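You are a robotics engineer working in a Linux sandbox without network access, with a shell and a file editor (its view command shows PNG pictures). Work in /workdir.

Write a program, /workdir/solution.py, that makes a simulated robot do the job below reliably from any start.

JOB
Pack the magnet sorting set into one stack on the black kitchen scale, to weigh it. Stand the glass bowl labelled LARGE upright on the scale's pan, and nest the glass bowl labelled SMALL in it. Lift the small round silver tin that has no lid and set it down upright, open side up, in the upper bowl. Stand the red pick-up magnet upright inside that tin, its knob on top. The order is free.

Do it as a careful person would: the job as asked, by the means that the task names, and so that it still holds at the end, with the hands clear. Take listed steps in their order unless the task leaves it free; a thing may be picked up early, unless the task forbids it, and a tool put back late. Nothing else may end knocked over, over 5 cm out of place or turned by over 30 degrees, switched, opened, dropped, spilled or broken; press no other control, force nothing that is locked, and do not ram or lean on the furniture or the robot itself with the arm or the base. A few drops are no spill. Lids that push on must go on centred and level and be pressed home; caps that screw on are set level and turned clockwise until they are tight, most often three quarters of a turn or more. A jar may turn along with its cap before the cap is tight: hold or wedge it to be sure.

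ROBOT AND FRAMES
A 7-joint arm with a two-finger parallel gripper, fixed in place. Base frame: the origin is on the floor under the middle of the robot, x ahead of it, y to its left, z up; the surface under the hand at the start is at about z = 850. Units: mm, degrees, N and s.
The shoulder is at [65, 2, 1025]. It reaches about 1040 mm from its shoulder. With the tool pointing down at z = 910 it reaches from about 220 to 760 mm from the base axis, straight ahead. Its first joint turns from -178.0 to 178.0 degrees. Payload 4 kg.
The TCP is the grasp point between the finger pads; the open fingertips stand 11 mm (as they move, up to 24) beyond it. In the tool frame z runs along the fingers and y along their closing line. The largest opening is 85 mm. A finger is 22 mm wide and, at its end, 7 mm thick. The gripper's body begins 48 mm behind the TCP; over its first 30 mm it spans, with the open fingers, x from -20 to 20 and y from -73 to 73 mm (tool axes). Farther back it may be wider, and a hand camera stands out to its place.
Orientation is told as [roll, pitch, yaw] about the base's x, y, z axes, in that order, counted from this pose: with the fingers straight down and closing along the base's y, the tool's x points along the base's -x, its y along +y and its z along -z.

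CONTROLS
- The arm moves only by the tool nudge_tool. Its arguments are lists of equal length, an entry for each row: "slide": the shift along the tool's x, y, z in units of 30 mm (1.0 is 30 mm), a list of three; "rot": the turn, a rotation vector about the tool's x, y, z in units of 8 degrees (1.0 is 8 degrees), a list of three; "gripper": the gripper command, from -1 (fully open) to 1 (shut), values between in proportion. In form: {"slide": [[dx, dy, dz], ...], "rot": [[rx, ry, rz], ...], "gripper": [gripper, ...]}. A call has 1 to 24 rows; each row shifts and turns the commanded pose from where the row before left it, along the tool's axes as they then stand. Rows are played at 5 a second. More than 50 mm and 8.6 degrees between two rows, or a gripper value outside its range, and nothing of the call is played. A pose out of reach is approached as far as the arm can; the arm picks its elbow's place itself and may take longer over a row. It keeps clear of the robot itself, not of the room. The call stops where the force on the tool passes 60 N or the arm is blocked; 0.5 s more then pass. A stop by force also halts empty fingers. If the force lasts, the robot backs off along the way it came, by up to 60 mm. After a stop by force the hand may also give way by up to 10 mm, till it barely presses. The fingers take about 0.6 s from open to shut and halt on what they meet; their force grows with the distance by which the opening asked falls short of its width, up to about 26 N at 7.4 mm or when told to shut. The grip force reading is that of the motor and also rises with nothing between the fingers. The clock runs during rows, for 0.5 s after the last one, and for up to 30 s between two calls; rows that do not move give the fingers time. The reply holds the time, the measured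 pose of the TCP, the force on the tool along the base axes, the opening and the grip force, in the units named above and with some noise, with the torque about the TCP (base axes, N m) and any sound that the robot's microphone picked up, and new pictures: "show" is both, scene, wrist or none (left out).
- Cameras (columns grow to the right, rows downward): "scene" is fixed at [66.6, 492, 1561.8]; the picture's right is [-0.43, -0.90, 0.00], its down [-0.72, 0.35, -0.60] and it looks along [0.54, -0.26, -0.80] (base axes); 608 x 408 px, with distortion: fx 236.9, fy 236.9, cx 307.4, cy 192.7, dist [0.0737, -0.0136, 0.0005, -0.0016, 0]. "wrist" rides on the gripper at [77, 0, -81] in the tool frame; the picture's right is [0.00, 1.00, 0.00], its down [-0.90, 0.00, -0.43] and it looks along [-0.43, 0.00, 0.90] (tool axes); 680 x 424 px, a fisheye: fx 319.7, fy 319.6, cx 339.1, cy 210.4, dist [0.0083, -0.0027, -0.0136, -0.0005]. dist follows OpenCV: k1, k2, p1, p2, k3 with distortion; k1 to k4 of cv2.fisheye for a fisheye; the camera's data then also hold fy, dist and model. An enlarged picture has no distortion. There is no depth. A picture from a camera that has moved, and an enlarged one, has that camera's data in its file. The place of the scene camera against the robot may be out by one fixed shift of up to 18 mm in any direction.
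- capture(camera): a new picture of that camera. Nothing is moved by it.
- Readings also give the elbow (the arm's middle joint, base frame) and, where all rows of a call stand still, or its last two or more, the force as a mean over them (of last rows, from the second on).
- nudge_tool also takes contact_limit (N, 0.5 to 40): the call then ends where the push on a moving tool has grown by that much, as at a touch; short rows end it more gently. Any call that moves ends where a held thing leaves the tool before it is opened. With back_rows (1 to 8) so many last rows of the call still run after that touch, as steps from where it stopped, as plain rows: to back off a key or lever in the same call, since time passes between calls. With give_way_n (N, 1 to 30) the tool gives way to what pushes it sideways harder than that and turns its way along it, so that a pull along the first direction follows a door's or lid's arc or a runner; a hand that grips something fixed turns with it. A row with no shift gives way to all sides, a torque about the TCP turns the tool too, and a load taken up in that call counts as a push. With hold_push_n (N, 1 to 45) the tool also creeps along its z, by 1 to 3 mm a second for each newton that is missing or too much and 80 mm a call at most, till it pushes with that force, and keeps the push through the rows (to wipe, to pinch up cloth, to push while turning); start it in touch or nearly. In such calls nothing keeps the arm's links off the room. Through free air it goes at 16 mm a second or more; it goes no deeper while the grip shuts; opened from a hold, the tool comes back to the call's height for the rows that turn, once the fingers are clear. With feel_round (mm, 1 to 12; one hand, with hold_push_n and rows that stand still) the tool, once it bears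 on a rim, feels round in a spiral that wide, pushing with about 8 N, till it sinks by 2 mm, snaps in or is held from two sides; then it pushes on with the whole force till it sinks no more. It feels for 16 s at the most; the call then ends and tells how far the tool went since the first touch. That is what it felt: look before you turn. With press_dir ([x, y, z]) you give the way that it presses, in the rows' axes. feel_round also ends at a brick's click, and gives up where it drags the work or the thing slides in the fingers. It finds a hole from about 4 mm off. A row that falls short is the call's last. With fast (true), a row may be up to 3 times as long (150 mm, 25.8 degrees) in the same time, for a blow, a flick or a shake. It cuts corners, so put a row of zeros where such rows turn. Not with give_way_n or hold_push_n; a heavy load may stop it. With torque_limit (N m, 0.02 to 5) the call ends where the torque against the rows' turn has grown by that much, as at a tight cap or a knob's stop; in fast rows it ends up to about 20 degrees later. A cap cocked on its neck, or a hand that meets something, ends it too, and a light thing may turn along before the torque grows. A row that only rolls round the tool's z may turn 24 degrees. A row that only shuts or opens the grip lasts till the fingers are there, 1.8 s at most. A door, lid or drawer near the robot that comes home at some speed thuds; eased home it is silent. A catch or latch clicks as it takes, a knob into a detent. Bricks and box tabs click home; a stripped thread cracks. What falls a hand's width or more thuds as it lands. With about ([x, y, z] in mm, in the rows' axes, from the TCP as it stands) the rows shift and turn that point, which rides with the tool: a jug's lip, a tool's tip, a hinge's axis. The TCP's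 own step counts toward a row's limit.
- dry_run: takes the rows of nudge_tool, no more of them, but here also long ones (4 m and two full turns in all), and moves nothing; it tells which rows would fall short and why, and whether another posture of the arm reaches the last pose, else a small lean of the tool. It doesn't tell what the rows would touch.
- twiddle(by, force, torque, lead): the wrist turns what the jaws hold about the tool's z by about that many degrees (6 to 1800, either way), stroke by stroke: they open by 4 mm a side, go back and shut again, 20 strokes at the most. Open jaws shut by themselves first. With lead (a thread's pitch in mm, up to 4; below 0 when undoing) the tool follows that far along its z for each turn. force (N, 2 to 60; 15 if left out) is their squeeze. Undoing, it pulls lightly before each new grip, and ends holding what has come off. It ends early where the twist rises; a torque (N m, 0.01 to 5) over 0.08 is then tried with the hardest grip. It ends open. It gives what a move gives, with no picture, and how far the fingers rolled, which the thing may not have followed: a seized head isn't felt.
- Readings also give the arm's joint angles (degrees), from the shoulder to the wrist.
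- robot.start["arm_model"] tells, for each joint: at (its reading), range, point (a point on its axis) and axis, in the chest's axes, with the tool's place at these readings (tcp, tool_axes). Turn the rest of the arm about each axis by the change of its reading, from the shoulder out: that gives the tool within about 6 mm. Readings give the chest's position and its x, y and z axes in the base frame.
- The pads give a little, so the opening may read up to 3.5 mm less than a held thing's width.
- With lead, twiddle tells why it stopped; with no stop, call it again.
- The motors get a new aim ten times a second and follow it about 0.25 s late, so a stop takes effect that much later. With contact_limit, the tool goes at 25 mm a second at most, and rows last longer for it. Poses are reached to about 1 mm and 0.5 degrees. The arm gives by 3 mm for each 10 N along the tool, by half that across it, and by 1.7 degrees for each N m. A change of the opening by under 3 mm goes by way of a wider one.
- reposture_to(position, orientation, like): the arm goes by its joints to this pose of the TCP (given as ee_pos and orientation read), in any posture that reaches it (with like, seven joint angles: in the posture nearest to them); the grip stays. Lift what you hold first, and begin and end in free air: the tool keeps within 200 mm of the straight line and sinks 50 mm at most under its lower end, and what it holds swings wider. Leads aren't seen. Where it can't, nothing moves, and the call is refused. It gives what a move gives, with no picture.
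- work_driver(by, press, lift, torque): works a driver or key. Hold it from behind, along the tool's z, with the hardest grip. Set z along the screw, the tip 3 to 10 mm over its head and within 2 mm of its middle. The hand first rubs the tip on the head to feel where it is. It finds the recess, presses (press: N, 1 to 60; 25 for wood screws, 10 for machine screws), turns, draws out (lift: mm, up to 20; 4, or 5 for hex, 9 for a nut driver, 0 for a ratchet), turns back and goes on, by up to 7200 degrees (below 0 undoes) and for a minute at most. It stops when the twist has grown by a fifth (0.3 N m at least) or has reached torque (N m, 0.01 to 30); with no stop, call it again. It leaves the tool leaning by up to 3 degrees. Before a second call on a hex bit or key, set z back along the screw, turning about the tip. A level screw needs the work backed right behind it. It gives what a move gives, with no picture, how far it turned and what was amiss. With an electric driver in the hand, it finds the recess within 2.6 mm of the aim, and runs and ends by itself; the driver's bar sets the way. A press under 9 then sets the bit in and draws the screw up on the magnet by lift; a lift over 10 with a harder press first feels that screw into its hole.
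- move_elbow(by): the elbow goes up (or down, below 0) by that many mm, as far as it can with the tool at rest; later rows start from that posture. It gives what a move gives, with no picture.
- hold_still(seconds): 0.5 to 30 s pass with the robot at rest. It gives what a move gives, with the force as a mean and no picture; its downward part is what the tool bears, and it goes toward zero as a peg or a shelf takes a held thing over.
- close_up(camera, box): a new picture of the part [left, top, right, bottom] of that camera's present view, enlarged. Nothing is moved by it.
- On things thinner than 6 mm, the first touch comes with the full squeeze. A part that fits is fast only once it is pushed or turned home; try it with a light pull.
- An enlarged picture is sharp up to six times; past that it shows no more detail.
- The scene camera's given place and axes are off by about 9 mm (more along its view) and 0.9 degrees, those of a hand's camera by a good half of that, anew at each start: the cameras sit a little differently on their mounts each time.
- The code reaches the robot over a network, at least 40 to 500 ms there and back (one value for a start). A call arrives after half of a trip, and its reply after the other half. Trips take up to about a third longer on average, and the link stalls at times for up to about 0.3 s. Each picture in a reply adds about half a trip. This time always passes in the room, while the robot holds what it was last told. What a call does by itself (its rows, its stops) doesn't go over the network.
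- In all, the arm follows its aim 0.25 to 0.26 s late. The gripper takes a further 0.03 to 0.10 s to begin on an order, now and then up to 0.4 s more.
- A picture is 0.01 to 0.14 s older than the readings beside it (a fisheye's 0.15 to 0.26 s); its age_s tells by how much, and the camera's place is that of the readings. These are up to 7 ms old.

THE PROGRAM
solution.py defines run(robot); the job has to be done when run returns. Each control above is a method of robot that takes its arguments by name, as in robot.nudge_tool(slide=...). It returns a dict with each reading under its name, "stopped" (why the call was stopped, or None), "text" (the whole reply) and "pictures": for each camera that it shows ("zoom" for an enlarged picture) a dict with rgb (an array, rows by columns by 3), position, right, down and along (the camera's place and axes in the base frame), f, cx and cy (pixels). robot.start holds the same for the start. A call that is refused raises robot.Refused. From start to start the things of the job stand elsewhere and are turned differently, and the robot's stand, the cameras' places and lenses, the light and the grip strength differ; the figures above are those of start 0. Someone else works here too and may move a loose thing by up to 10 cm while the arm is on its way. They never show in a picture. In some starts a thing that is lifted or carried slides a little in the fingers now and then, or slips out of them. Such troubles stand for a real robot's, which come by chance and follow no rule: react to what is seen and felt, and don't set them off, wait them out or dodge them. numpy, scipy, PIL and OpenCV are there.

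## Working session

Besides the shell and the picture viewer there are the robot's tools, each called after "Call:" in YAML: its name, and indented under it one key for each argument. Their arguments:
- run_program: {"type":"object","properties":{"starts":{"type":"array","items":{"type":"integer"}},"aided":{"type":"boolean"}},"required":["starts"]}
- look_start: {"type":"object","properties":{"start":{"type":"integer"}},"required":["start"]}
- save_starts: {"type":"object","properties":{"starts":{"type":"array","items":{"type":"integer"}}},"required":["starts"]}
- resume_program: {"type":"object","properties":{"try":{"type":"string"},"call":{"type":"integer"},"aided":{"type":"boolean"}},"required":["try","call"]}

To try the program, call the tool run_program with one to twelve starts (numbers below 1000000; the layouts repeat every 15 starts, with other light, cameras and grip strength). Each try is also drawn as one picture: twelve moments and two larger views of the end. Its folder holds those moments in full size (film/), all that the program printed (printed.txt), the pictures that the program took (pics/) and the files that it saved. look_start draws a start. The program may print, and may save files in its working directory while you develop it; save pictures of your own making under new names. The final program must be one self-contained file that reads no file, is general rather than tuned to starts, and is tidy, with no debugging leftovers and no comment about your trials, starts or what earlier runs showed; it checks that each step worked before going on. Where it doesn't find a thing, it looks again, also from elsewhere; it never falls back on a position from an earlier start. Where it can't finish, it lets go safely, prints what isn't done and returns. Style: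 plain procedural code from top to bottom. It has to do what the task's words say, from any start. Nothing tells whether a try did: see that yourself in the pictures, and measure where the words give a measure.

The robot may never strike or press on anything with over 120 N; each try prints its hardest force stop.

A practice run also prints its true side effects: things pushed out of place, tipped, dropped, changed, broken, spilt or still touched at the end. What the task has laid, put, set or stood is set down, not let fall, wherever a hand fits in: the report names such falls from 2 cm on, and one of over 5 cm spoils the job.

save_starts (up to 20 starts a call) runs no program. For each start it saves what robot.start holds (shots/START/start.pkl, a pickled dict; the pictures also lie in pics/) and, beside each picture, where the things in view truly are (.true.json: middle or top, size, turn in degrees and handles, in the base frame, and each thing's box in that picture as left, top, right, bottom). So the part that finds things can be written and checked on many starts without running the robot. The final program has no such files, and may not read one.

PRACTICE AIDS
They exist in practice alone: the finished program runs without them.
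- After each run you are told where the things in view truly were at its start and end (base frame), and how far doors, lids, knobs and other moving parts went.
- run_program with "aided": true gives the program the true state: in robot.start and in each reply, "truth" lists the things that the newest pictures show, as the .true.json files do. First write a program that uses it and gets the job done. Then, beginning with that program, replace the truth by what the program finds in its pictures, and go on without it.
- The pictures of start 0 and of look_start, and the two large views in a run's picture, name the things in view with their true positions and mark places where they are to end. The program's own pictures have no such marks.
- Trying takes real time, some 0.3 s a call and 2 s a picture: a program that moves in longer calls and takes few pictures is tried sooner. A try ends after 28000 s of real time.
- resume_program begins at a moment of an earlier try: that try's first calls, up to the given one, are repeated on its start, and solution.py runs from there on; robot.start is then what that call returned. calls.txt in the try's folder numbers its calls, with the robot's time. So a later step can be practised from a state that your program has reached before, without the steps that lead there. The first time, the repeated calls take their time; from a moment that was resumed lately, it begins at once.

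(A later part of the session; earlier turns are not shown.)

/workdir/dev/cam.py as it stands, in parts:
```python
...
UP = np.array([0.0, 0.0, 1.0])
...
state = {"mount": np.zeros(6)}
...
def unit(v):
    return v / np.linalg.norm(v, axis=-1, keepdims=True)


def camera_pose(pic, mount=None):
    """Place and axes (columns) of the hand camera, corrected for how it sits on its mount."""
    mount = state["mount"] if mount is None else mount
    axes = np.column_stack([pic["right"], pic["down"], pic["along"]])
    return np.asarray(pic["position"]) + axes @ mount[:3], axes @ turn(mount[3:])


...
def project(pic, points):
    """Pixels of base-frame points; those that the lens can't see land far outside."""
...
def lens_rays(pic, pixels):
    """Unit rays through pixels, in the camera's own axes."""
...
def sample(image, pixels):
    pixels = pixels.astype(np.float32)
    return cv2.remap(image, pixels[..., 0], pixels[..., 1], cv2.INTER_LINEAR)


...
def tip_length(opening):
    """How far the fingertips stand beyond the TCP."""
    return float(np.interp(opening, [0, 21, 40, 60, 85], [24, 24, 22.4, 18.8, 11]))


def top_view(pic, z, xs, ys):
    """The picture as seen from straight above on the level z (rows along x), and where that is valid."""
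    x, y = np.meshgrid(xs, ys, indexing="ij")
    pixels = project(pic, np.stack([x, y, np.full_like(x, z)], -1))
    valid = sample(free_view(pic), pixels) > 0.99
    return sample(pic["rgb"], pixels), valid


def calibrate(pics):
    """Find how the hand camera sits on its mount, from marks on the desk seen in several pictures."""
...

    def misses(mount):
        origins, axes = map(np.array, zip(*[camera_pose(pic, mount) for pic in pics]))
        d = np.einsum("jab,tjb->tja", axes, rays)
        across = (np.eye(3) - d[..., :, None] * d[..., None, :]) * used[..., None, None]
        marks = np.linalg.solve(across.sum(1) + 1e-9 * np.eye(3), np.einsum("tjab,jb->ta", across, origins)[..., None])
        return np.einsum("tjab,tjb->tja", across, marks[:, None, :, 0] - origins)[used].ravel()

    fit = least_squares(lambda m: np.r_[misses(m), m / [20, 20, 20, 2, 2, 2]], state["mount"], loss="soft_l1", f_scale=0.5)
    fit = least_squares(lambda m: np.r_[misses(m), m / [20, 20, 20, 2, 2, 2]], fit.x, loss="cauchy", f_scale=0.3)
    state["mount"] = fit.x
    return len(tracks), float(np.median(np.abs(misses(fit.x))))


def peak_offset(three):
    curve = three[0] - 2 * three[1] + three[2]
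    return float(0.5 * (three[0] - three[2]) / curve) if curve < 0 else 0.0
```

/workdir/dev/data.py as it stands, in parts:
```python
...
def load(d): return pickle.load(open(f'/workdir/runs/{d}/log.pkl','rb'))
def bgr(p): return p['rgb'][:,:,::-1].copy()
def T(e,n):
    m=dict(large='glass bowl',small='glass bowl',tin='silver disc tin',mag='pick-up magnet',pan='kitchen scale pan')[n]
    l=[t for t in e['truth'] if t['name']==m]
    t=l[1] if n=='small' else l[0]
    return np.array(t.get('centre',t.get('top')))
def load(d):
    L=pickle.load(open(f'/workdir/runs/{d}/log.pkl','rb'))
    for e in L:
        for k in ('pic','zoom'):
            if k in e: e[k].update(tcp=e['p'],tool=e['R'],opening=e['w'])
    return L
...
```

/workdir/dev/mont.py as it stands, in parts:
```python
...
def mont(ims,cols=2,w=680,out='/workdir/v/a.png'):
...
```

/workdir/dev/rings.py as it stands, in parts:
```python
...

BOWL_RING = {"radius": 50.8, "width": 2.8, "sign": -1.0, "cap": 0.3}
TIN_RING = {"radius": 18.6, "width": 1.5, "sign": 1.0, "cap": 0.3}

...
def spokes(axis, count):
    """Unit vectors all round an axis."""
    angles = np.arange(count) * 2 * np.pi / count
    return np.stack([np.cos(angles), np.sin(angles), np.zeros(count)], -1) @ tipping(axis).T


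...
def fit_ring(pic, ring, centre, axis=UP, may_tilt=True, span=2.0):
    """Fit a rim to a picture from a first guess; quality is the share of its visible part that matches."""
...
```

```bash
cd /workdir; cat dev/aided1.py; cat dev/data.py; cat dev/t_ring.py; cat dev/calib_all.py; cat dev/mont.py; nproc; free -g
```

```text
import numpy as np, cv2, pickle, json
from scipy.spatial.transform import Rotation as Rot
DOWN = np.diag([-1.0, 1.0, -1.0])
S = {}
def rot_of(rpy): return Rot.from_euler('xyz', rpy, degrees=True).as_matrix() @ DOWN
def rpy_of(R): return Rot.from_matrix(R @ DOWN).as_euler('xyz', degrees=True)
def note(r):
    if 'ee_pos' in r:
        S['p'] = np.array(r['ee_pos'], float); S['R'] = rot_of(r['orientation']); S['r'] = r
    return r
def rows_to(p0, R0, p, R, step=40, turn=8.0):
    rv = Rot.from_matrix(R0.T @ R).as_rotvec(degrees=True)
    n = int(max(1, np.ceil(np.linalg.norm(p - p0) / step), np.ceil(np.linalg.norm(rv) / turn)))
    sl, ro = [], []
    for i in range(n):
        Ri = R0 @ Rot.from_rotvec(rv * i / n, degrees=True).as_matrix()
        sl.append((Ri.T @ (p - p0) / n / 30).tolist()); ro.append((rv / n / 8).tolist())
    return sl, ro
def go(robot, p, R=None, g=None, step=40, **kw):
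    p = np.array(p, float)
    if R is None: R = S['R']
    if g is not None: S['g'] = g
    sl, ro = rows_to(S['p'], S['R'], p, R, step)
    for i in range(0, len(sl), 24):
        r = note(robot.nudge_tool(slide=sl[i:i+24], rot=ro[i:i+24], gripper=[S['g']] * len(sl[i:i+24]), **kw))
        if r['stopped']: print('STOP', r['stopped']); break
    return r
def grip(robot, g, n=1):
    S['g'] = g
    return note(robot.nudge_tool(slide=[[0,0,0]]*n, rot=[[0,0,0]]*n, gripper=[g]*n))
def project(pic, P):
    P = np.asarray(P, float) - pic['position']
    x, y, z = P @ pic['right'], P @ pic['down'], P @ pic['along']
    m = pic.get('model')
    if m == 'fisheye':
        r = np.hypot(x, y) + 1e-9; t = np.arctan2(r, z); k = pic['dist']
        td = t * (1 + k[0]*t**2 + k[1]*t**4 + k[2]*t**6 + k[3]*t**8)
        a, b = x / r * td, y / r * td
    else:
        a, b = x / z, y / z
        if m == 'radial':
            k = pic['dist']; r2 = a*a + b*b; s = 1 + k[0]*r2 + k[1]*r2**2 + k[4]*r2**3
            a, b = a*s + 2*k[2]*a*b + k[3]*(r2+2*a*a), b*s + k[2]*(r2+2*b*b) + 2*k[3]*a*b
    return np.stack([pic['cx'] + pic['f']*a, pic['cy'] + pic.get('fy', pic['f'])*b], -1)
def zoom_at(robot, cam, pic, P, half):
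    u, v = project(pic, P)
    d = np.linalg.norm(np.array(P) - pic['position'])
    h = half * pic['f'] / d
    return robot.close_up(camera=cam, box=[int(u-h), int(v-h), int(u+h), int(v+h)])
def brief(r):
    print(r['time'], r['ee_pos'], r['orientation'], 'F', r['wrist_force'], 'T', r['torque'], 'w', r['grip_width'], r['grasp_force'], r['stopped'])
def tr(r, names=('glass bowl','silver disc tin','pick-up magnet')):
    for t in r.get('truth', []):
        if t['name'] in names: print('   ', t['name'], t['centre'], 'tilt', t.get('tilt'), t.get('foot_top_z'))
def zoom_at(robot, cam, pic, P, half):
    u, v = project(pic, P)
    d = np.linalg.norm(np.array(P) - pic['position'])
    h = half * pic['f'] / d
    H, W = pic['rgb'].shape[:2]
    return robot.close_up(camera=cam, box=[int(max(0,u-h)), int(max(0,v-h)), int(min(W,u+h)), int(min(H,v+h))])
def repost(robot, p, o):
    h = np.degrees(np.arctan2(p[1], p[0]-60))
    q7 = (o[2] - h) % 360 - 180
    return note(robot.reposture_to(position=list(map(float,p)), orientation=list(map(float,o)), like=[h, 15, 0, 75, 0, 90, q7]))
def J(r): print('   J', r['joint angles'])
def goto(robot, p, R=None, tol=1.0, **kw):
    p = np.array(p, float)
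    if R is None: R = S['R']
    r = go(robot, p, R, **kw)
    for k in range(2):
        if np.linalg.norm(S['p'] - p) < tol or r['stopped']: break
        r = go(robot, p, R)
    return r
def gw(w): return float(np.clip(1 - w / 42.7, -1, 1))
def weigh(robot, s=1.0):
    r = note(robot.hold_still(seconds=s)); brief(r); return r
def shot(robot, cam='wrist'):
    r = note(robot.capture(camera=cam)); tr(r); return r
LOG = []
def truth(r):
    T = r['truth']
    return {n: [t for t in T if t['name'] == m] for n, m in dict(bowl='glass bowl', tin='silver disc tin', mag='pick-up magnet', pan='kitchen scale pan').items()}
K = {}
def update(r):
    t = truth(r)
    for n in ('tin', 'mag'):
        if t[n]: K[n] = t[n][0]
    if t['pan']: K['pan'] = dict(centre=t['pan'][0]['top'])
    if len(t['bowl']) == 2: K['large'], K['small'] = t['bowl']
def snap(robot, tag, P=None, half=60):
    r = note(robot.capture(camera='wrist')); update(r)
    e = dict(tag=tag, pic=r['pictures']['wrist'], p=S['p'], R=S['R'], truth=r['truth'], w=S['r']['grip_width'])
    if P is not None:
        try: e['zoom'] = zoom_at(robot, 'wrist', e['pic'], K[P]['centre'], half)['pictures']['zoom']
        except Exception as x: print('nozoom', x)
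    LOG.append(e)
    return r
def rel(n, tag):
    c = np.array(K[n]['centre']); print(tag, n, 't', S['r']['time'], 'at', c, 'in hand', np.round(S['R'].T @ (c - S['p']), 1), 'tilt', K[n].get('tilt'), 'w', S['r']['grip_width'])
def head(c): return np.degrees(np.arctan2(c[1], c[0]-60))
def rim_pose(c, ztop, az, overlap, lean=13):
    u = np.array([np.cos(np.radians(az)), np.sin(np.radians(az)), 0])
    R = rot_of([lean, 0, az - 90])
    rim = np.array([c[0], c[1], ztop]) - 50.8 * u
    return rim + R[:, 2] * (overlap - 24), R
def pitched(yaw, t): return rot_of([0,0,yaw]) @ Rot.from_euler('y', t, degrees=True).as_matrix()
def pose(n, c, ztop, az):
    if n in ('large', 'small'): return rim_pose(c, ztop, az, 22 if n == 'large' else 13)
    return np.array([c[0], c[1], ztop + (22.4 - 11 if n == 'tin' else 24 - 16)]), rot_of([0, 0, az - 90])
def run(robot):
    import sys; sys.stdout = open('out.txt', 'w')
    try: job(robot)
    finally: pickle.dump(LOG, open('log.pkl', 'wb')); sys.stdout.flush()
def job(robot):
    note(robot.start); S['g'] = -1; update(robot.start)
    LOG.append(dict(tag='start', pic=robot.start['pictures']['wrist'], p=S['p'], R=S['R'], truth=robot.start['truth'], w=85))
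    repost(robot, [430,120,1200], [0,0,90]); snap(robot, 'survey')
    go(robot, [430,220,1220], pitched(90, -22)); snap(robot, 'survey')
    go(robot, [480,0,1220], pitched(180, 22)); snap(robot, 'survey')
    go(robot, [430,-220,1220], pitched(-90, -22)); snap(robot, 'survey')
    go(robot, [430,-50,1200], pitched(-90, 0)); snap(robot, 'survey')
    go(robot, [430,150,1200], pitched(-90, 10)); snap(robot, 'survey')
    K0 = {n: np.array(K[n]['centre']) for n in K}
    c = K['pan']['centre']; az = head(c)
    go(robot, [c[0], c[1], 1100], rot_of([0,0,az-90])); snap(robot, 'scale', 'pan', 150)
    for n, height, half in [('large', 56, 70), ('small', 56, 70), ('tin', 19, 40), ('mag', 45, 45)]:
      for attempt in range(4):
        w = dict(large=30, small=30, tin=62, mag=50)[n]
        for k in range(3):
            c = np.array(K[n]['centre']); az = head(c); top = c[2] + height / 2
            p, R = pose(n, c, top, az)
            go(robot, [S['p'][0], S['p'][1], max(S['p'][2], 1010)], g=gw(w))
            go(robot, [p[0], p[1], 1020], R); snap(robot, 'look_' + n, n, half)
            if np.linalg.norm(K[n]['centre'] - c) > 3: print('MOVED high', n, c, K[n]['centre']); continue
            goto(robot, p + [0,0,50], R); snap(robot, 'hover_' + n, n, half)
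            if np.linalg.norm(K[n]['centre'] - c) > 3: print('MOVED hover', n, c, K[n]['centre']); continue
            goto(robot, p, R); snap(robot, 'at_' + n)
            if np.linalg.norm(K[n]['centre'] - c) > 3: print('MOVED at', n, c, K[n]['centre']); continue
            break
        if K[n]['tilt'] > 20: print('TIPPED', n, K[n]); return
        grip(robot, 1); p0 = S['p']; rel(n, 'grip')
        foot = dict(large=868, small=882, tin=888, mag=892)[n]
        dz = dict(large=895, small=935, tin=950, mag=950)[n] - (top - height)
        r = go(robot, S['p'] + [0,0,dz], R, step=20); snap(robot, 'held_' + n, n, half); rel(n, 'lifted')
        if r['stopped'] or S['r']['grip_width'] < 2: print('LOST on lift', r['text'][-300:]); robot.hold_still(seconds=1); snap(robot, 'lost'); rel(n, 'lost'); continue
        c = np.array(K[dict(large='pan', small='large', tin='small', mag='tin')[n]]['centre'])
        p, R = pose(n, c, foot + height, head(c))
        r = go(robot, [p[0], p[1], S['p'][2]], R); snap(robot, 'over_' + n, n, half); rel(n, 'over')
        if r['stopped'] or S['r']['grip_width'] < 2: print('LOST on way', r['text'][-300:]); robot.hold_still(seconds=1); snap(robot, 'lost'); rel(n, 'lost'); continue
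        c2 = np.array(K[dict(large='pan', small='large', tin='small', mag='tin')[n]]['centre'])
        if np.linalg.norm(c2 - c) > 3: print('MOVED target', n, c, c2)
        off = c2 - K[n]['centre']; off[2] = foot + height / 2 + 22 - K[n]['centre'][2]
        goto(robot, S['p'] + off * [1,1,0], R)
        goto(robot, S['p'] + off * [0,0,1], R); snap(robot, 'low_' + n, n, half); rel(n, 'low')
        r = go(robot, S['p'] - [0,0,30], R, step=2, contact_limit=3); snap(robot, 'down_' + n); rel(n, 'down')
        grip(robot, gw(dict(large=20, small=20, tin=48, mag=36)[n]))
        go(robot, S['p'] - R[:,2]*30, R); go(robot, [S['p'][0], S['p'][1], 1030], R); snap(robot, 'after_' + n, n, 75); rel(n, 'after')
        break
    for n in K: print(n, K0[n], K[n]['centre'], K[n].get('tilt'), K[n].get('foot_top_z'))
import pickle, numpy as np, cv2, glob
from mont import mont
def load(d): return pickle.load(open(f'/workdir/runs/{d}/log.pkl','rb'))
def bgr(p): return p['rgb'][:,:,::-1].copy()
def T(e,n):
    m=dict(large='glass bowl',small='glass bowl',tin='silver disc tin',mag='pick-up magnet',pan='kitchen scale pan')[n]
    l=[t for t in e['truth'] if t['name']==m]
    t=l[1] if n=='small' else l[0]
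    return np.array(t.get('centre',t.get('top')))
def load(d):
    L=pickle.load(open(f'/workdir/runs/{d}/log.pkl','rb'))
    for e in L:
        for k in ('pic','zoom'):
            if k in e: e[k].update(tcp=e['p'],tool=e['R'],opening=e['w'])
    return L
np.set_printoptions(precision=2,suppress=True,linewidth=160)
from data import *
from rings import *
import collections, time
M=pickle.load(open('mounts.pkl','rb')); res=collections.defaultdict(list)
for d in M:
    L=load(d); state['mount']=M[d]
    for e in L:
        if '_' not in e['tag']: continue
        ph,n=e['tag'].split('_')
        if n=='mag': 
            if ph not in('over','low'): continue
            n='tin'
        ring=TIN_RING if n=='tin' else BOWL_RING
        c=T(e,n)+[0,0,9 if n=='tin' else 26.5]
        pic=e.get('zoom',e['pic'])
        f=fit_ring(pic,ring,c+np.random.randn(3)*ring['width']*0.5,may_tilt=(n!='tin'))
        res[e['tag']].append(np.r_[f['centre']-c,tilt_of(f['axis']),f['quality'],f['seen']])
for k,v in res.items():
    v=np.array(v); print(k.ljust(12),'med',np.median(v,0),'sd',v[:,:3].std(0),'max',np.abs(v[:,:4]).max(0),'minq',v[:,4].min().round(2))
from data import *
from cam import *
import os
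out={}
for d in sorted(glob.glob('/workdir/runs/00[89]_*')):
    d=os.path.basename(d); L=load(d); state['mount']=np.zeros(6)
    print(d, calibrate([e['pic'] for e in L if e['tag'] in('survey','start')]), state['mount']); out[d]=state['mount']
pickle.dump(out,open('mounts.pkl','wb'))
import cv2,sys,numpy as np
def mont(ims,cols=2,w=680,out='/workdir/v/a.png'):
    ims=[cv2.imread(i) if isinstance(i,str) else i for i in ims]
    ims=[cv2.resize(i,(w,int(i.shape[0]*w/i.shape[1])),interpolation=cv2.INTER_AREA) for i in ims]
    rows=[]
    for k in range(0,len(ims),cols):
        r=ims[k:k+cols]; h=max(i.shape[0] for i in r)
        r=[np.vstack([i,np.zeros((h-i.shape[0],w,3),np.uint8)]) for i in r]+[np.zeros((h,w,3),np.uint8)]*(cols-len(r))
        rows.append(np.hstack(r))
    cv2.imwrite(out,np.vstack(rows))
if __name__=='__main__': mont(sys.argv[3:],int(sys.argv[1]),int(sys.argv[2]))
2
               total        used        free      shared  buff/cache   available
Mem:               3           0           2           0           1           3
Swap:              0           0           0
```

```bash
cd /workdir/dev; cat > t2.py <<'E'
from data import *
L=load('009_start3')
print([e['tag'] for e in L])
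mont([bgr(e['pic']) for e in L if e['tag'] in('survey',)],2,680)
for t in L[1]['truth']: print({k:v for k,v in t.items() if k not in('box',)})
E
python3 t2.py
```

```text
['start', 'survey', 'survey', 'survey', 'survey', 'survey', 'survey', 'scale', 'look_large', 'hover_large', 'at_large', 'held_large', 'over_large', 'low_large', 'down_large', 'after_large', 'look_small', 'hover_small', 'at_small', 'held_small', 'over_small', 'low_small', 'down_small', 'after_small', 'look_tin', 'hover_tin', 'at_tin', 'held_tin', 'over_tin', 'low_tin', 'down_tin', 'after_tin', 'look_mag', 'hover_mag', 'at_mag', 'held_mag', 'over_mag', 'low_mag', 'down_mag', 'after_mag']
{'name': 'glass bowl', 'centre': [731.0, 240.0, 890.0], 'size': [105.0, 105.0, 56.0], 'yaw': -90.0, 'tilt': 0, 'foot_top_z': [862.0, 918.0]}
{'name': 'kitchen scale pan', 'top': [368.0, 415.0, 868.0], 'size': [146.0, 140.0], 'yaw': -90.0}
{'name': 'glass bowl', 'centre': [499.0, -34.0, 890.0], 'size': [105.0, 105.0, 56.0], 'yaw': -90.0, 'tilt': 0, 'foot_top_z': [862.0, 918.0]}
{'name': 'silver disc tin', 'centre': [542.0, 142.0, 871.0], 'size': [40.0, 40.0, 19.0], 'yaw': 85.0, 'tilt': 0, 'foot_top_z': [862.0, 881.0]}
{'name': 'pick-up magnet', 'centre': [341.0, 86.0, 872.0], 'size': [25.0, 25.0, 45.0], 'yaw': 72.0, 'tilt': 0, 'foot_top_z': [850.0, 895.0]}
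{'name': 'plywood base board', 'centre': [619.0, 105.0, 856.0], 'size': [315.0, 335.0, 12.0], 'yaw': -85.0, 'tilt': 0, 'foot_top_z': [850.0, 862.0]}
{'name': 'kitchen scale tare button', 'centre': [264.0, 360.0, 869.0], 'handles': [[264.0, 360.0, 871.0]], 'moves': 'slides', 'axis': [0.0, 0.0, -1.0], 'now': -0.0, 'shut_open': [0.0, 2.0]}
{'name': 'bend of the ribbon cable', 'centre': [723.0, 39.0, 870.0], 'moves': 'turns', 'axis': [-0.32, -0.45, -0.83], 'pivot': [740.0, 5.0, 880.0], 'now': 0.0, 'shut_open': [-80.0, 80.0]}
```

View /workdir/v/a.png

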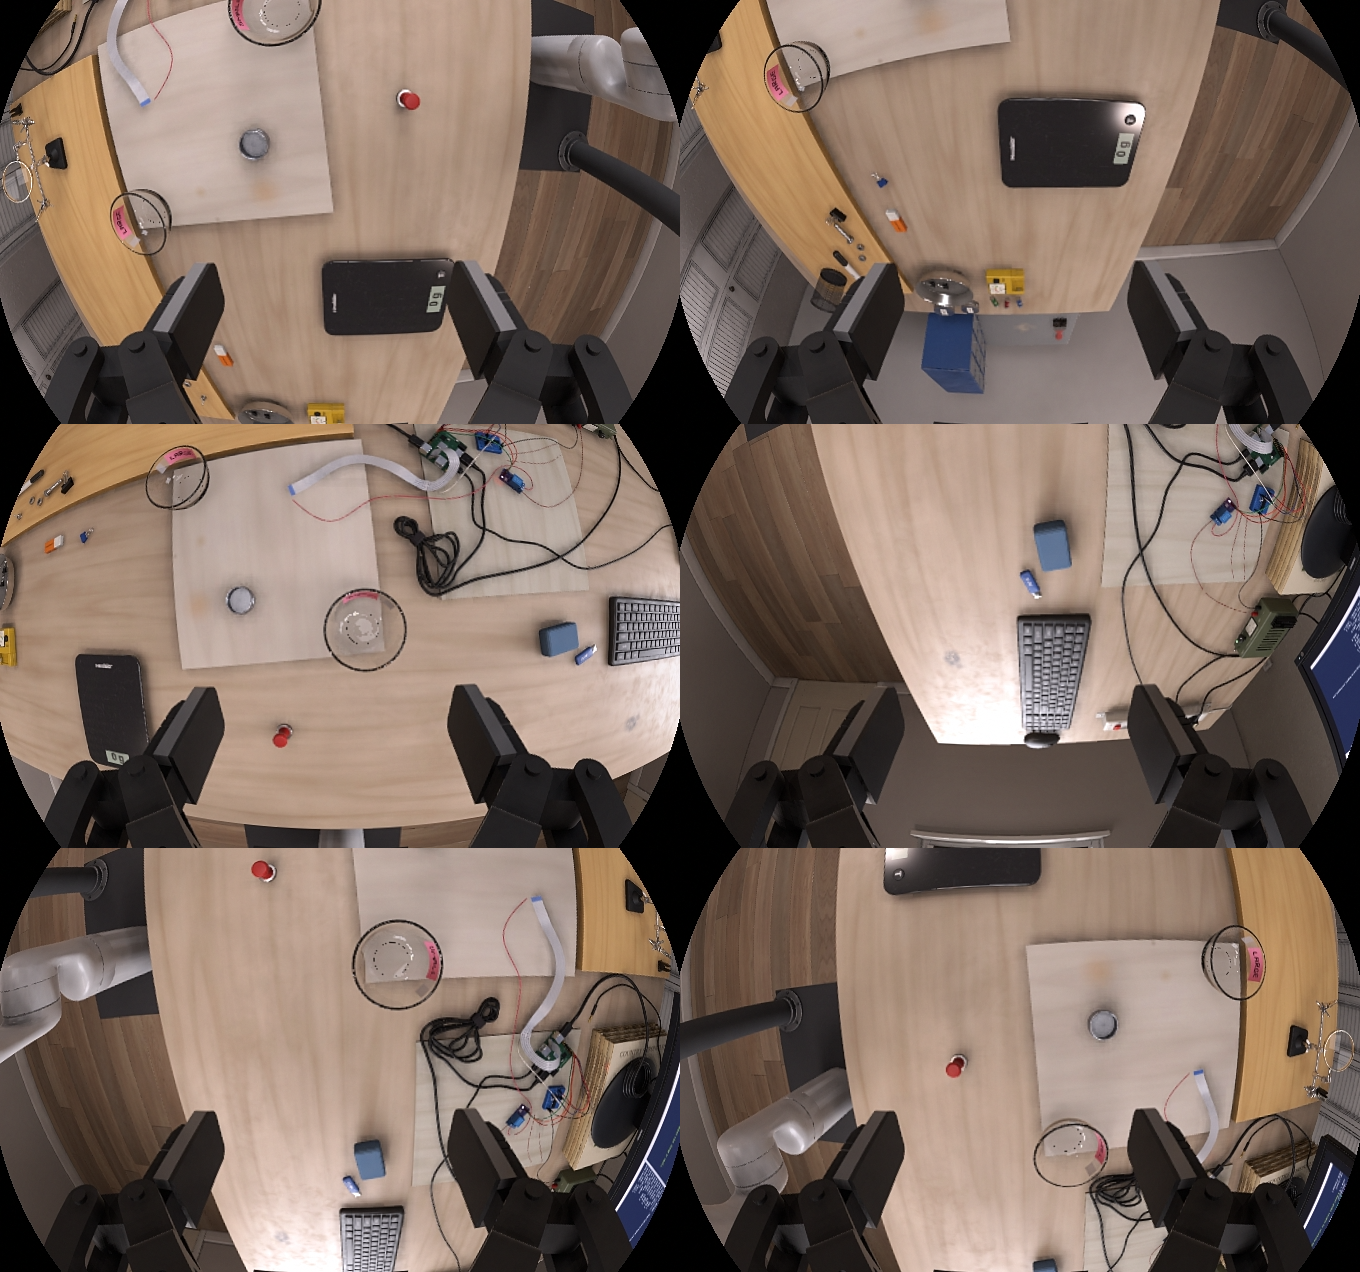

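```bash
cd /workdir/dev; cat > t3.py <<'E'
from data import *
from rings import *
import rings, cam
M=pickle.load(open('mounts.pkl','rb'))
# true mount from ring fits to truth
TM={}
for d in M:
    L=load(d); state['mount']=M[d].copy()
    obs=[]
    for e in L:
        if e['tag'].split('_')[0] not in('survey','look','hover','after','scale'): continue
        for n in ('large','small','tin'):
            try: c=T(e,n)
            except Exception: continue
            ring=TIN_RING if n=='tin' else BOWL_RING
            if n!='tin' and abs(c[2]-890)>0.6: continue
            if n=='tin' and abs(c[2]-871.5)>0.6: continue
            c=c+[0,0,9.5 if n=='tin' else 27]
            for pic in [e['pic']]+([e['zoom']] if 'zoom' in e else []):
                dist=np.linalg.norm(c-pic['position'])
                if dist>(300 if n=='tin' else 520): continue
                f=fit_ring(pic,ring,c+[0,0,3],may_tilt=False)
                if f['quality']>0.8 and f['seen']>0.7:
                    pts=f['centre']+ring['radius']*spokes(UP,8)
                    obs.append((pic,project(pic,pts),c,n,f['centre']-c,dist))
    def res(x):
        state['mount']=x[:6]; out=[]
        for pic,px,c,n,_,dist in obs:
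            pts=c+(x[6] if n=='tin' else x[7])*spokes(UP,8)
            out.append(((project(pic,pts)-px)/pic['f']*dist).ravel())
        return np.concatenate(out)
    f=least_squares(res,np.r_[M[d],18.6,50.8],loss='soft_l1',f_scale=0.3)
    TM[d]=f.x[:6]
    print(d.ljust(12),len(obs),'cal',M[d],'diff',f.x[:6]-M[d],'r',f.x[6:],'res',np.median(np.abs(f.fun)).round(2))
pickle.dump(TM,open('true_mounts.pkl','wb'))
E
time python3 t3.py
```

```text
008_start1   21 cal [ 2.43  0.25 13.79 -0.05  0.01 -0.09] diff [-1.63 -0.43  1.27  0.04  0.17  0.04] r [18.9  51.37] res 0.29
008_start2   19 cal [  0.6   -2.6  -10.32  -0.4    0.29  -0.01] diff [-0.76 -0.54  4.64  0.07  0.06  0.06] r [18.93 51.38] res 0.43
008_start8   12 cal [ 6.07  1.94 -1.16 -0.26 -0.07  0.32] diff [-1.36 -2.89  1.62 -0.18  0.09  0.15] r [18.85 51.54] res 0.18
009_start10  18 cal [-0.95  3.53 -3.29  0.16 -0.34 -0.5 ] diff [-1.32 -1.43  3.19 -0.02  0.03  0.18] r [18.81 51.28] res 0.26
009_start11  23 cal [ 0.99  7.35 -4.68 -0.15  0.12  0.17] diff [-1.76 -2.8   2.44 -0.25  0.11 -0.02] r [18.82 51.26] res 0.32
009_start12  26 cal [ 8.35  9.2  -2.08  0.29  0.22  0.04] diff [-1.75 -5.26  7.03 -0.09 -0.    0.29] r [18.87 51.26] res 0.36
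009_start13  24 cal [-1.4   1.28  3.82  0.2  -0.15  0.13] diff [-0.74 -2.9   2.32 -0.23  0.08 -0.02] r [18.88 51.17] res 0.38
009_start14  21 cal [-0.65  1.02  3.82  0.79 -0.26 -0.25] diff [-2.08 -0.09  0.88 -0.07  0.21  0.17] r [18.86 51.3 ] res 0.38
009_start15  20 cal [ 2.57  6.04 -3.44 -0.19 -0.28  0.83] diff [ 0.03 -1.73  4.78  0.09 -0.03  0.01] r [18.89 51.41] res 0.34
009_start3   21 cal [ 3.4   4.32  5.82  0.34 -0.38  0.61] diff [-1.99 -0.43  0.92 -0.15  0.16  0.19] r [18.82 51.24] res 0.33
009_start4   16 cal [ 2.87  5.05 -7.4   0.    0.18 -0.05] diff [-0.61 -4.03  5.61 -0.31  0.06  0.09] r [18.84 51.27] res 0.39
009_start5   20 cal [-1.99 -0.35  3.    0.03 -0.48  0.07] diff [-1.55 -1.86  1.97 -0.1   0.12  0.07] r [18.79 51.06] res 0.35
009_start6   18 cal [-0.    0.71  7.91 -0.02  0.11  0.21] diff [-1.42 -4.08  4.24 -0.27  0.18 -0.05] r [18.87 51.39] res 0.36
009_start7   19 cal [ 6.05  5.19  6.56 -0.1  -0.11 -0.16] diff [-1.89 -1.74  3.03 -0.08  0.18 -0.  ] r [18.79 51.15] res 0.28
009_start9   20 cal [ 1.14  1.93 -3.25  0.03  0.07 -0.11] diff [-0.97 -2.3   3.2  -0.25  0.05  0.24] r [18.89 51.32] res 0.41
real	0m11.913s
user	0m11.484s
sys	0m0.580s
```

```bash
cd /workdir/dev; cat > t4.py <<'E'
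from data import *
import cam, re
src=open('cam.py').read().replace("        return np.einsum(\"tjab,tjb->tja\"","        state['marks']=marks[:,:,0]; state['n']=used.sum(1)\n        return np.einsum(\"tjab,tjb->tja\"")
exec(src)
TM=pickle.load(open('true_mounts.pkl','rb'))
for d in list(TM)[:15]:
    L=load(d); state['mount']=np.zeros(6)
    calibrate([e['pic'] for e in L if e['tag'] in('survey','start')])
    z=state['marks'][state['n']>=3,2]
    h,_=np.histogram(z,np.arange(840,882,2))
    tz=(TM[d]-state['mount'])[:3]@[0,-0.43,0.9]
    print(d.ljust(12),'%.1f'%tz,' '.join('%3d'%v for v in h))
print(' '*16,' '.join('%3d'%v for v in np.arange(841,881,2)))
L=load('009_start3')
p=L[1]['pic']['rgb'][230:424,40:640]
cv2.imwrite('../v/a.png',cv2.resize(p[:,:,::-1],None,fx=2.5,fy=2.5,interpolation=cv2.INTER_CUBIC))
E
time python3 t4.py
```

```text
008_start1   1.3   1   1   0   1   0   4   9   8  23  25  34  43  32  18  15  13  11   9   4   2
008_start2   4.4   3   2   4   2   4   0   2   9   1  14  38  34  34  24  24  21  15  20  16   9
008_start8   2.7   1   1   0   0   7   5   4  12   7  17  26  18  21  23  27  15  20  42  31  19
009_start10  3.5   1   1   1   1   5   2   2   6  11  15  14  16  35  27  36  28   9  15  12   1
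009_start11  3.4   0   0   2   4   1   1   3   7   6  20  41  32  30  25  23  16  20   9   9   2
009_start12  8.6   0   0   1   0   0   1   1   1   4   1   5   7   5  10  14  20  34  43  13   2
009_start13  3.3   0   0   2   2   2   4  18  10  21  21  15  23  17  18  33  39  12  11   9  11
009_start14  0.8   3   4   0   3   6   4  10  16  13  23  20  24  22  34   6   3   4   2   3   2
009_start15  5.0   0   1   0   0   0   0   1   2   6  30  20  17  34  17  37  28  29  35  10   9
009_start3   1.0   1   1   2   1   7  13   7  23  15  12  27  32  27  20   9   6   4   3   5   1
009_start4   6.8   0   0   1   2   1   0   0   3   2   1   4   9   5  17  34  27  30  27  12   8
009_start5   2.6   0   4   3   4   1   4   7  13  11  21  20  24  22  24  38  18  11   9  11   5
009_start6   5.6   0   0   0   2   1   4   4   3   6  21  18  12  19  24  13  26  57  18   7   4
009_start7   3.5   0   0   2   2   2   4   3   7   7  11  23  16  13  33  33  20  14   3   4   4
009_start9   3.9   2   1   3   6   0   6  10   8  14  24  12  39  26  29  33  22  11  19  10   9
                 841 843 845 847 849 851 853 855 857 859 861 863 865 867 869 871 873 875 877 879
real	0m20.512s
user	0m30.245s
sys	0m0.713s
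```

View /workdir/v/a.png

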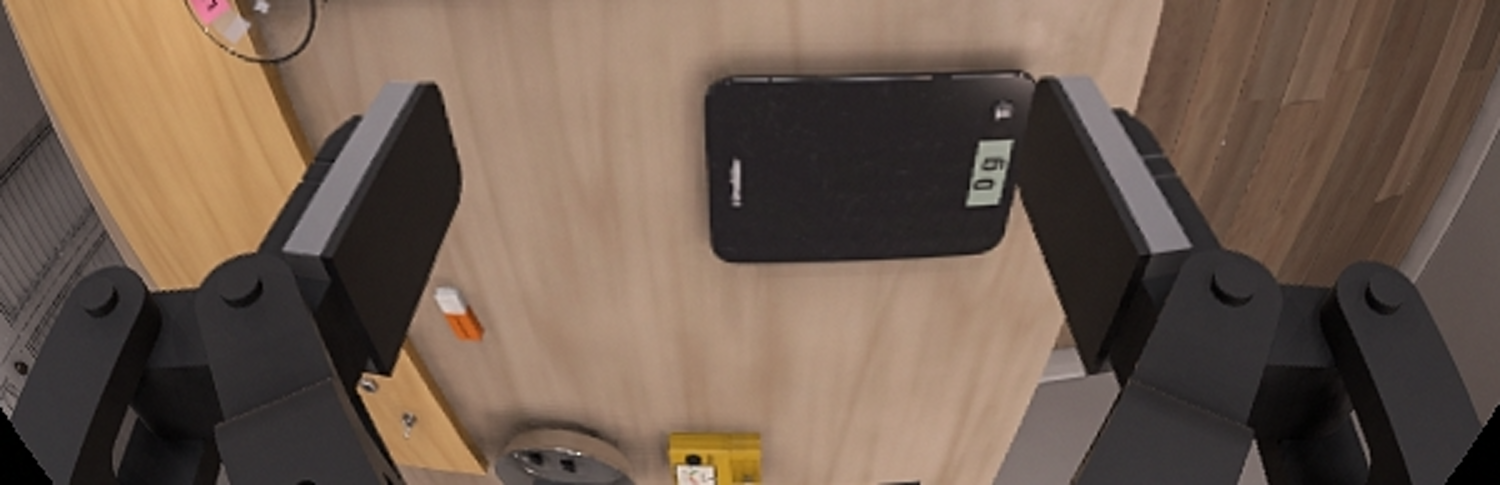

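```bash
cd /workdir/dev; cat > t5.py <<'E'
from data import *
from cam import *
TM=pickle.load(open('true_mounts.pkl','rb')); M=pickle.load(open('mounts.pkl','rb'))
def pad_edges(pics):
    pic=pics[0]
    image=cv2.GaussianBlur(np.log(np.max([p['rgb'].mean(2) for p in pics],0).astype(np.float32)+30),(0,0),0.7)
    half,tip=pic['opening']/2,tip_length(pic['opening'])
    out=[]
    for side in(-1,1):
        for a,b in (([-7,side*half,tip],[7,side*half,tip]),([-11,side*half,tip-20],[-11,side*half,tip-5])):
            pts=pic['tcp']+np.linspace(a,b,15)@pic['tool'].T
            o=camera_pose(pic)[0]
            n=unit(np.cross(pts[-1]-pts[0],pts[7]-o)); 
            if n@(pic['tcp']-pts[7])<0: n=-n
            offs=np.arange(-6,6.01,0.1)
            prof=sample(image,project(pic,pts[:,None]+offs[None,:,None]*n)).mean(0)
            g=ndimage.gaussian_filter1d(prof,2,order=1); k=g.argmax()
            out.append(offs[k])
    return np.array(out)
A=[]
for d in TM:
    L=load(d); pics=[e['pic'] for e in L if e['tag'] in('survey','start')]
    state['mount']=TM[d]; a=pad_edges(pics); A.append(a)
    state['mount']=M[d]
    print(d.ljust(12),a,pad_edges(pics),pics[0]['opening'])
print(np.mean(A,0),np.std(A,0))
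E
time python3 t5.py
```

```text
008_start1   [ 0.1 -0.1 -0.1 -0.3] [ 0.6  1.1 -1.9 -1.5] 85
008_start2   [ 0.6 -0.1 -0.4 -1. ] [-0.6 -0.1 -2.8 -2.2] 85
008_start8   [-1.1 -2.1  0.9  0.2] [-1.1 -0.2 -1.1 -0.4] 85
009_start10  [-0.4 -0.5  0.5  0.6] [-0.6  0.7 -2.2 -0.8] 85
009_start11  [-1.2 -1.7  1.7  1.1] [-1.   0.1 -0.9  0.2] 85
009_start12  [-0.4 -1.2  1.   0.4] [-2.9  1.3 -3.8 -0.9] 85
009_start13  [-0.2 -1.1  0.8 -0.2] [-1.  -0.  -1.1 -0. ] 85
009_start14  [ 0.1 -0.4  0.1 -0.1] [ 1.3  1.1 -1.7 -1.9] 85
009_start15  [-0.  -0.5 -0.4 -0.7] [-2.2 -0.7 -2.5 -0.9] 85
009_start3   [ 0.1 -0.1  0.8  0.9] [ 1.2  1.5 -1.1 -0.9] 85
009_start4   [-1.2 -1.7  1.5  1.2] [-3.5 -0.9 -1.4  0.9] 85
009_start5   [-0.9 -1.4  1.7  1.2] [-0.7  0.1 -0.6  0.3] 85
009_start6   [-1.  -1.9  1.3  0.6] [-2.5 -0.3 -2.1  0.4] 85
009_start7   [-0.4 -1.   1.2  0.8] [-0.8  0.4 -1.6 -0.5] 85
009_start9   [-1.2 -1.3  0.9  1. ] [-1.9 -0.2 -1.4  0.1] 85
[-0.47 -1.01  0.77  0.38] [0.57 0.66 0.67 0.68]
real	0m2.122s
user	0m1.900s
sys	0m0.397s
```

```bash
cd /workdir/dev; python3 - <<'E'
s=open('cam.py').read()
a=s.index("    fit = least_squares(lambda m: np.r_[misses(m)")
b=s.index("def peak_offset")
s=s[:a]+'''    def seated(twist):
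        """The mount with this twist and with the shift that puts the finger pads where they are seen."""
        origin, axes = camera_pose(pics[0], np.r_[0, 0, 0, twist])
        normals = unit(np.cross(edge_ways, edge_rays @ axes.T))
        shift = np.linalg.lstsq(normals, np.sum(normals * (edge_points - origin), 1), rcond=None)[0]
        return np.r_[shift @ camera_pose(pics[0], np.zeros(6))[1], twist]

    state["mount"] = least_squares(lambda m: np.r_[misses(m), m / [20, 20, 20, 2, 2, 2]], np.zeros(6),
                                   loss="soft_l1", f_scale=0.5).x
    for _ in range(2):
        edge_points, edge_ways, edge_rays = pad_edges(pics)
        fit = least_squares(lambda t: np.r_[misses(seated(t)), t / 2], state["mount"][3:], loss="cauchy", f_scale=0.4)
        state["mount"] = seated(fit.x)
    return len(tracks), float(np.median(np.abs(misses(state["mount"]))))


def pad_edges(pics):
    """Edges of the open finger pads: a point on each, its direction, and the lens ray along which it is seen."""
    pic = pics[0]
    brightest = np.max([p["rgb"].mean(2) for p in pics], 0).astype(np.float32)
    image = cv2.GaussianBlur(np.log(brightest + 30), (0, 0), 0.7)
    half, tip = pic["opening"] / 2, tip_length(pic["opening"])
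    offsets = np.arange(-6, 6.01, 0.05)
    found = []
    for y in (-half, half):
        for ends in (([-7, y, tip], [7, y, tip]), ([-11, y, tip - 20], [-11, y, tip - 5])):
            points = pic["tcp"] + np.linspace(*ends, 15) @ pic["tool"].T
            way = unit(points[-1] - points[0])
            inward = unit(np.cross(way, points[7] - camera_pose(pic)[0]))
            inward *= np.sign(inward @ (pic["tcp"] - points[7]))
            profile = sample(image, project(pic, points[:, None] + offsets[None, :, None] * inward)).mean(0)
            offset = offsets[ndimage.gaussian_filter1d(profile, 4, order=1).argmax()]
            found.append((points[7], way, lens_rays(pic, project(pic, points[7] + offset * inward))))
    return map(np.array, zip(*found))


'''+s[b:]
open('cam.py','w').write(s)
E
cp mounts.pkl mounts_old.pkl; python3 calib_all.py; sed -i 's/"radius": 50.8/"radius": 51.3/; s/"radius": 18.6/"radius": 18.85/' rings.py; sed -i 's/9 if n==.tin. else 26.5/9.5 if n=="tin" else 27/' t_ring.py; python3 t_ring.py; python3 - <<'E'
import pickle,numpy as np
np.set_printoptions(precision=2,suppress=True,linewidth=160)
a=pickle.load(open('mounts.pkl','rb'));b=pickle.load(open('true_mounts.pkl','rb'))
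D=np.array([b[k]-a[k] for k in a]); print(D.mean(0),D.std(0))
E
```

```text
008_start1 (532, 0.3572662377397291) [ 0.72  0.22 15.09  0.02  0.17 -0.03]
008_start2 (548, 0.5375612145046512) [-0.9  -1.37 -5.6  -0.07  0.44  0.01]
008_start8 (542, 0.35019606043943696) [ 5.88  1.47  1.48 -0.17 -0.05  0.32]
009_start10 (535, 0.3582757581229018) [-2.01  2.17 -0.25  0.18 -0.24 -0.49]
009_start11 (550, 0.3657915777832983) [ 1.1   5.94 -2.61 -0.18  0.1   0.18]
009_start12 (494, 0.4214086171944267) [6.81 4.97 4.71 0.17 0.44 0.08]
009_start13 (606, 0.36311358127113635) [-1.45  0.32  5.99  0.22 -0.13  0.11]
009_start14 (477, 0.31080025373665876) [-2.63  1.9   4.56  0.92 -0.08 -0.17]
009_start15 (623, 0.48744379136664584) [ 2.23  5.58  2.17  0.03 -0.23  0.83]
009_start3 (541, 0.28963257182867697) [ 1.91  3.65  5.43  0.26 -0.26  0.68]
009_start4 (526, 0.5393987440151129) [ 3.99  2.28 -2.04 -0.01  0.1  -0.16]
009_start5 (579, 0.28777490535766503) [-1.94 -1.55  4.11 -0.04 -0.48  0.05]
009_start6 (557, 0.3234058227465937) [ 0.25 -1.59 12.34 -0.05  0.11  0.13]
009_start7 (490, 0.4150221034799994) [ 5.3   4.12  8.93 -0.09 -0.02 -0.16]
009_start9 (605, 0.437972905327735) [ 1.26  0.26  0.24  0.03  0.09 -0.14]
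look_large   med [ 0.97 -0.08 -0.08  1.25  0.98  0.91] sd [0.68 2.13 0.76] max [ 2.28  8.09  2.15 19.4 ] minq 0.93
hover_large  med [ 1.16 -0.13  0.06  1.6   0.99  0.83] sd [0.64 2.2  0.33] max [ 2.14  8.21  0.71 19.07] minq 0.97
at_large     med [ 0.74 -0.32  0.39  1.8   0.97  0.71] sd [0.77 2.44 0.61] max [ 1.81  8.95  2.01 21.28] minq 0.93
held_large   med [ 2.53 -0.82 -0.69  2.04  0.92  0.52] sd [5.84 1.82 6.07] max [16.53  5.63 17.11 14.61] minq 0.76
over_large   med [-0.88 -0.89  2.29  0.91  0.99  0.51] sd [1.27 1.14 1.47] max [3.42 2.8  5.31 8.83] minq 0.0
low_large    med [-1.42 -0.99  2.58  1.25  0.99  0.51] sd [1.34 1.11 1.6 ] max [4.27 2.62 4.99 9.02] minq 0.96
down_large   med [-1.58 -1.12  3.6   1.51  0.99  0.51] sd [3.28 2.53 4.89] max [10.9  10.94 15.7   9.92] minq 0.63
after_large  med [ 1.36  0.42 -0.52  1.    0.93  0.91] sd [0.6  0.73 0.51] max [2.37 2.25 1.74 2.25] minq 0.86
look_small   med [ 1.16 -0.77  0.01  1.6   0.9   0.91] sd [2.2  0.71 0.7 ] max [ 8.23  1.81  2.68 19.79] minq 0.83
hover_small  med [ 1.05 -1.06 -0.07  2.1   0.9   0.86] sd [2.19 0.56 0.63] max [ 8.23  1.89  2.47 20.17] minq 0.85
at_small     med [ 0.55 -0.91  0.63  3.19  0.9   0.72] sd [7.21 3.31 4.55] max [29.57 13.19 19.02 18.61] minq 0.16
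held_small   med [ 1.46 -1.6  -1.83  1.83  0.9   0.56] sd [4.64 2.47 4.34] max [10.22  7.77 10.14 20.66] minq 0.75
over_small   med [-0.84 -1.41  3.26  1.3   0.98  0.54] sd [1.51 1.07 1.79] max [3.87 3.6  6.63 3.  ] minq 0.9
low_small    med [-0.1  -0.57  2.34  1.29  1.    0.54] sd [0.87 0.59 1.14] max [1.83 2.11 3.64 2.23] minq 0.95
down_small   med [-1.06 -0.22  0.12  6.64  0.88  0.55] sd [5.07 4.37 8.44] max [14.79 14.07 19.68 10.34] minq 0.81
after_small  med [ 1.64  0.69 -0.5   1.01  0.87  0.89] sd [1.71 0.92 3.06] max [3.09 2.93 7.52 8.41] minq 0.58
look_tin     med [ 0.5  -0.5   0.56  0.    1.    1.  ] sd [0.55 0.59 0.24] max [1.48 2.03 0.95 0.  ] minq 0.87
hover_tin    med [ 0.04 -0.34  0.16  0.    1.    1.  ] sd [0.59 0.64 0.39] max [1.13 2.19 0.92 0.  ] minq 0.79
at_tin       med [ 0.21 -0.39 -0.18  0.    0.99  1.  ] sd [0.76 0.81 0.33] max [1.4  2.59 1.01 0.  ] minq 0.82
held_tin     med [-0.5   0.63  1.48  0.    0.85  0.63] sd [0.72 1.6  1.53] max [2.2  4.14 4.24 0.  ] minq 0.76
over_tin     med [-0.26  0.49  0.64  0.    0.79  0.63] sd [0.78 1.05 1.2 ] max [2.1  3.06 3.5  0.  ] minq 0.0
low_tin      med [-0.27  0.58  0.31  0.    0.95  0.64] sd [0.42 0.88 0.33] max [1.03 2.39 0.74 0.  ] minq 0.82
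down_tin     med [ 0.15 -0.04 -0.78  0.    1.    0.62] sd [0.65 0.79 0.4 ] max [1.11 2.38 1.42 0.  ] minq 0.79
after_tin    med [ 0.38 -0.16  0.18  0.    1.    1.  ] sd [0.43 0.61 0.46] max [1.04 1.92 0.8  0.  ] minq 1.0
over_mag     med [ 0.34 -0.3   0.31  0.    0.79  1.  ] sd [0.43 0.7  0.43] max [0.82 2.28 0.81 0.  ] minq 0.73
low_mag      med [0.12 0.03 0.38 0.   0.8  0.78] sd [0.38 0.71 0.67] max [0.74 2.09 1.4  0.  ] minq 0.72
[-0.72 -1.07  0.11 -0.16  0.03  0.09] [0.79 0.7  0.57 0.1  0.1  0.1 ]
```

```bash
cd /workdir/dev; cat > t6.py <<'E'
from data import *
from rings import *
M=pickle.load(open('mounts.pkl','rb')); ims=[]
for d in M:
    L=load(d); state['mount']=M[d]
    xs,ys=np.arange(100,950,1.5),np.arange(-800,800,1.5)
    best=np.full((len(xs),len(ys)),1e9); im=np.zeros((len(xs),len(ys),3),np.uint8)
    for e in L:
        if e['tag']!='survey': continue
        rgb,v=top_view(e['pic'],865,xs,ys); o=e['pic']['position']
        dd=np.where(v,np.hypot(xs[:,None]-o[0],ys[None]-o[1]),1e9); m=dd<best; im[m]=rgb[m]; best[m]=dd[m]
    im=np.ascontiguousarray(im[::-1,::-1,::-1]); cv2.putText(im,d,(5,30),0,1,(0,255,0),2); ims.append(im)
mont(ims[:8],2,900); mont(ims[8:],2,900,out='/workdir/v/b.png')
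E
time python3 t6.py
```

```text
real	0m6.103s
user	0m5.974s
sys	0m0.712s
```

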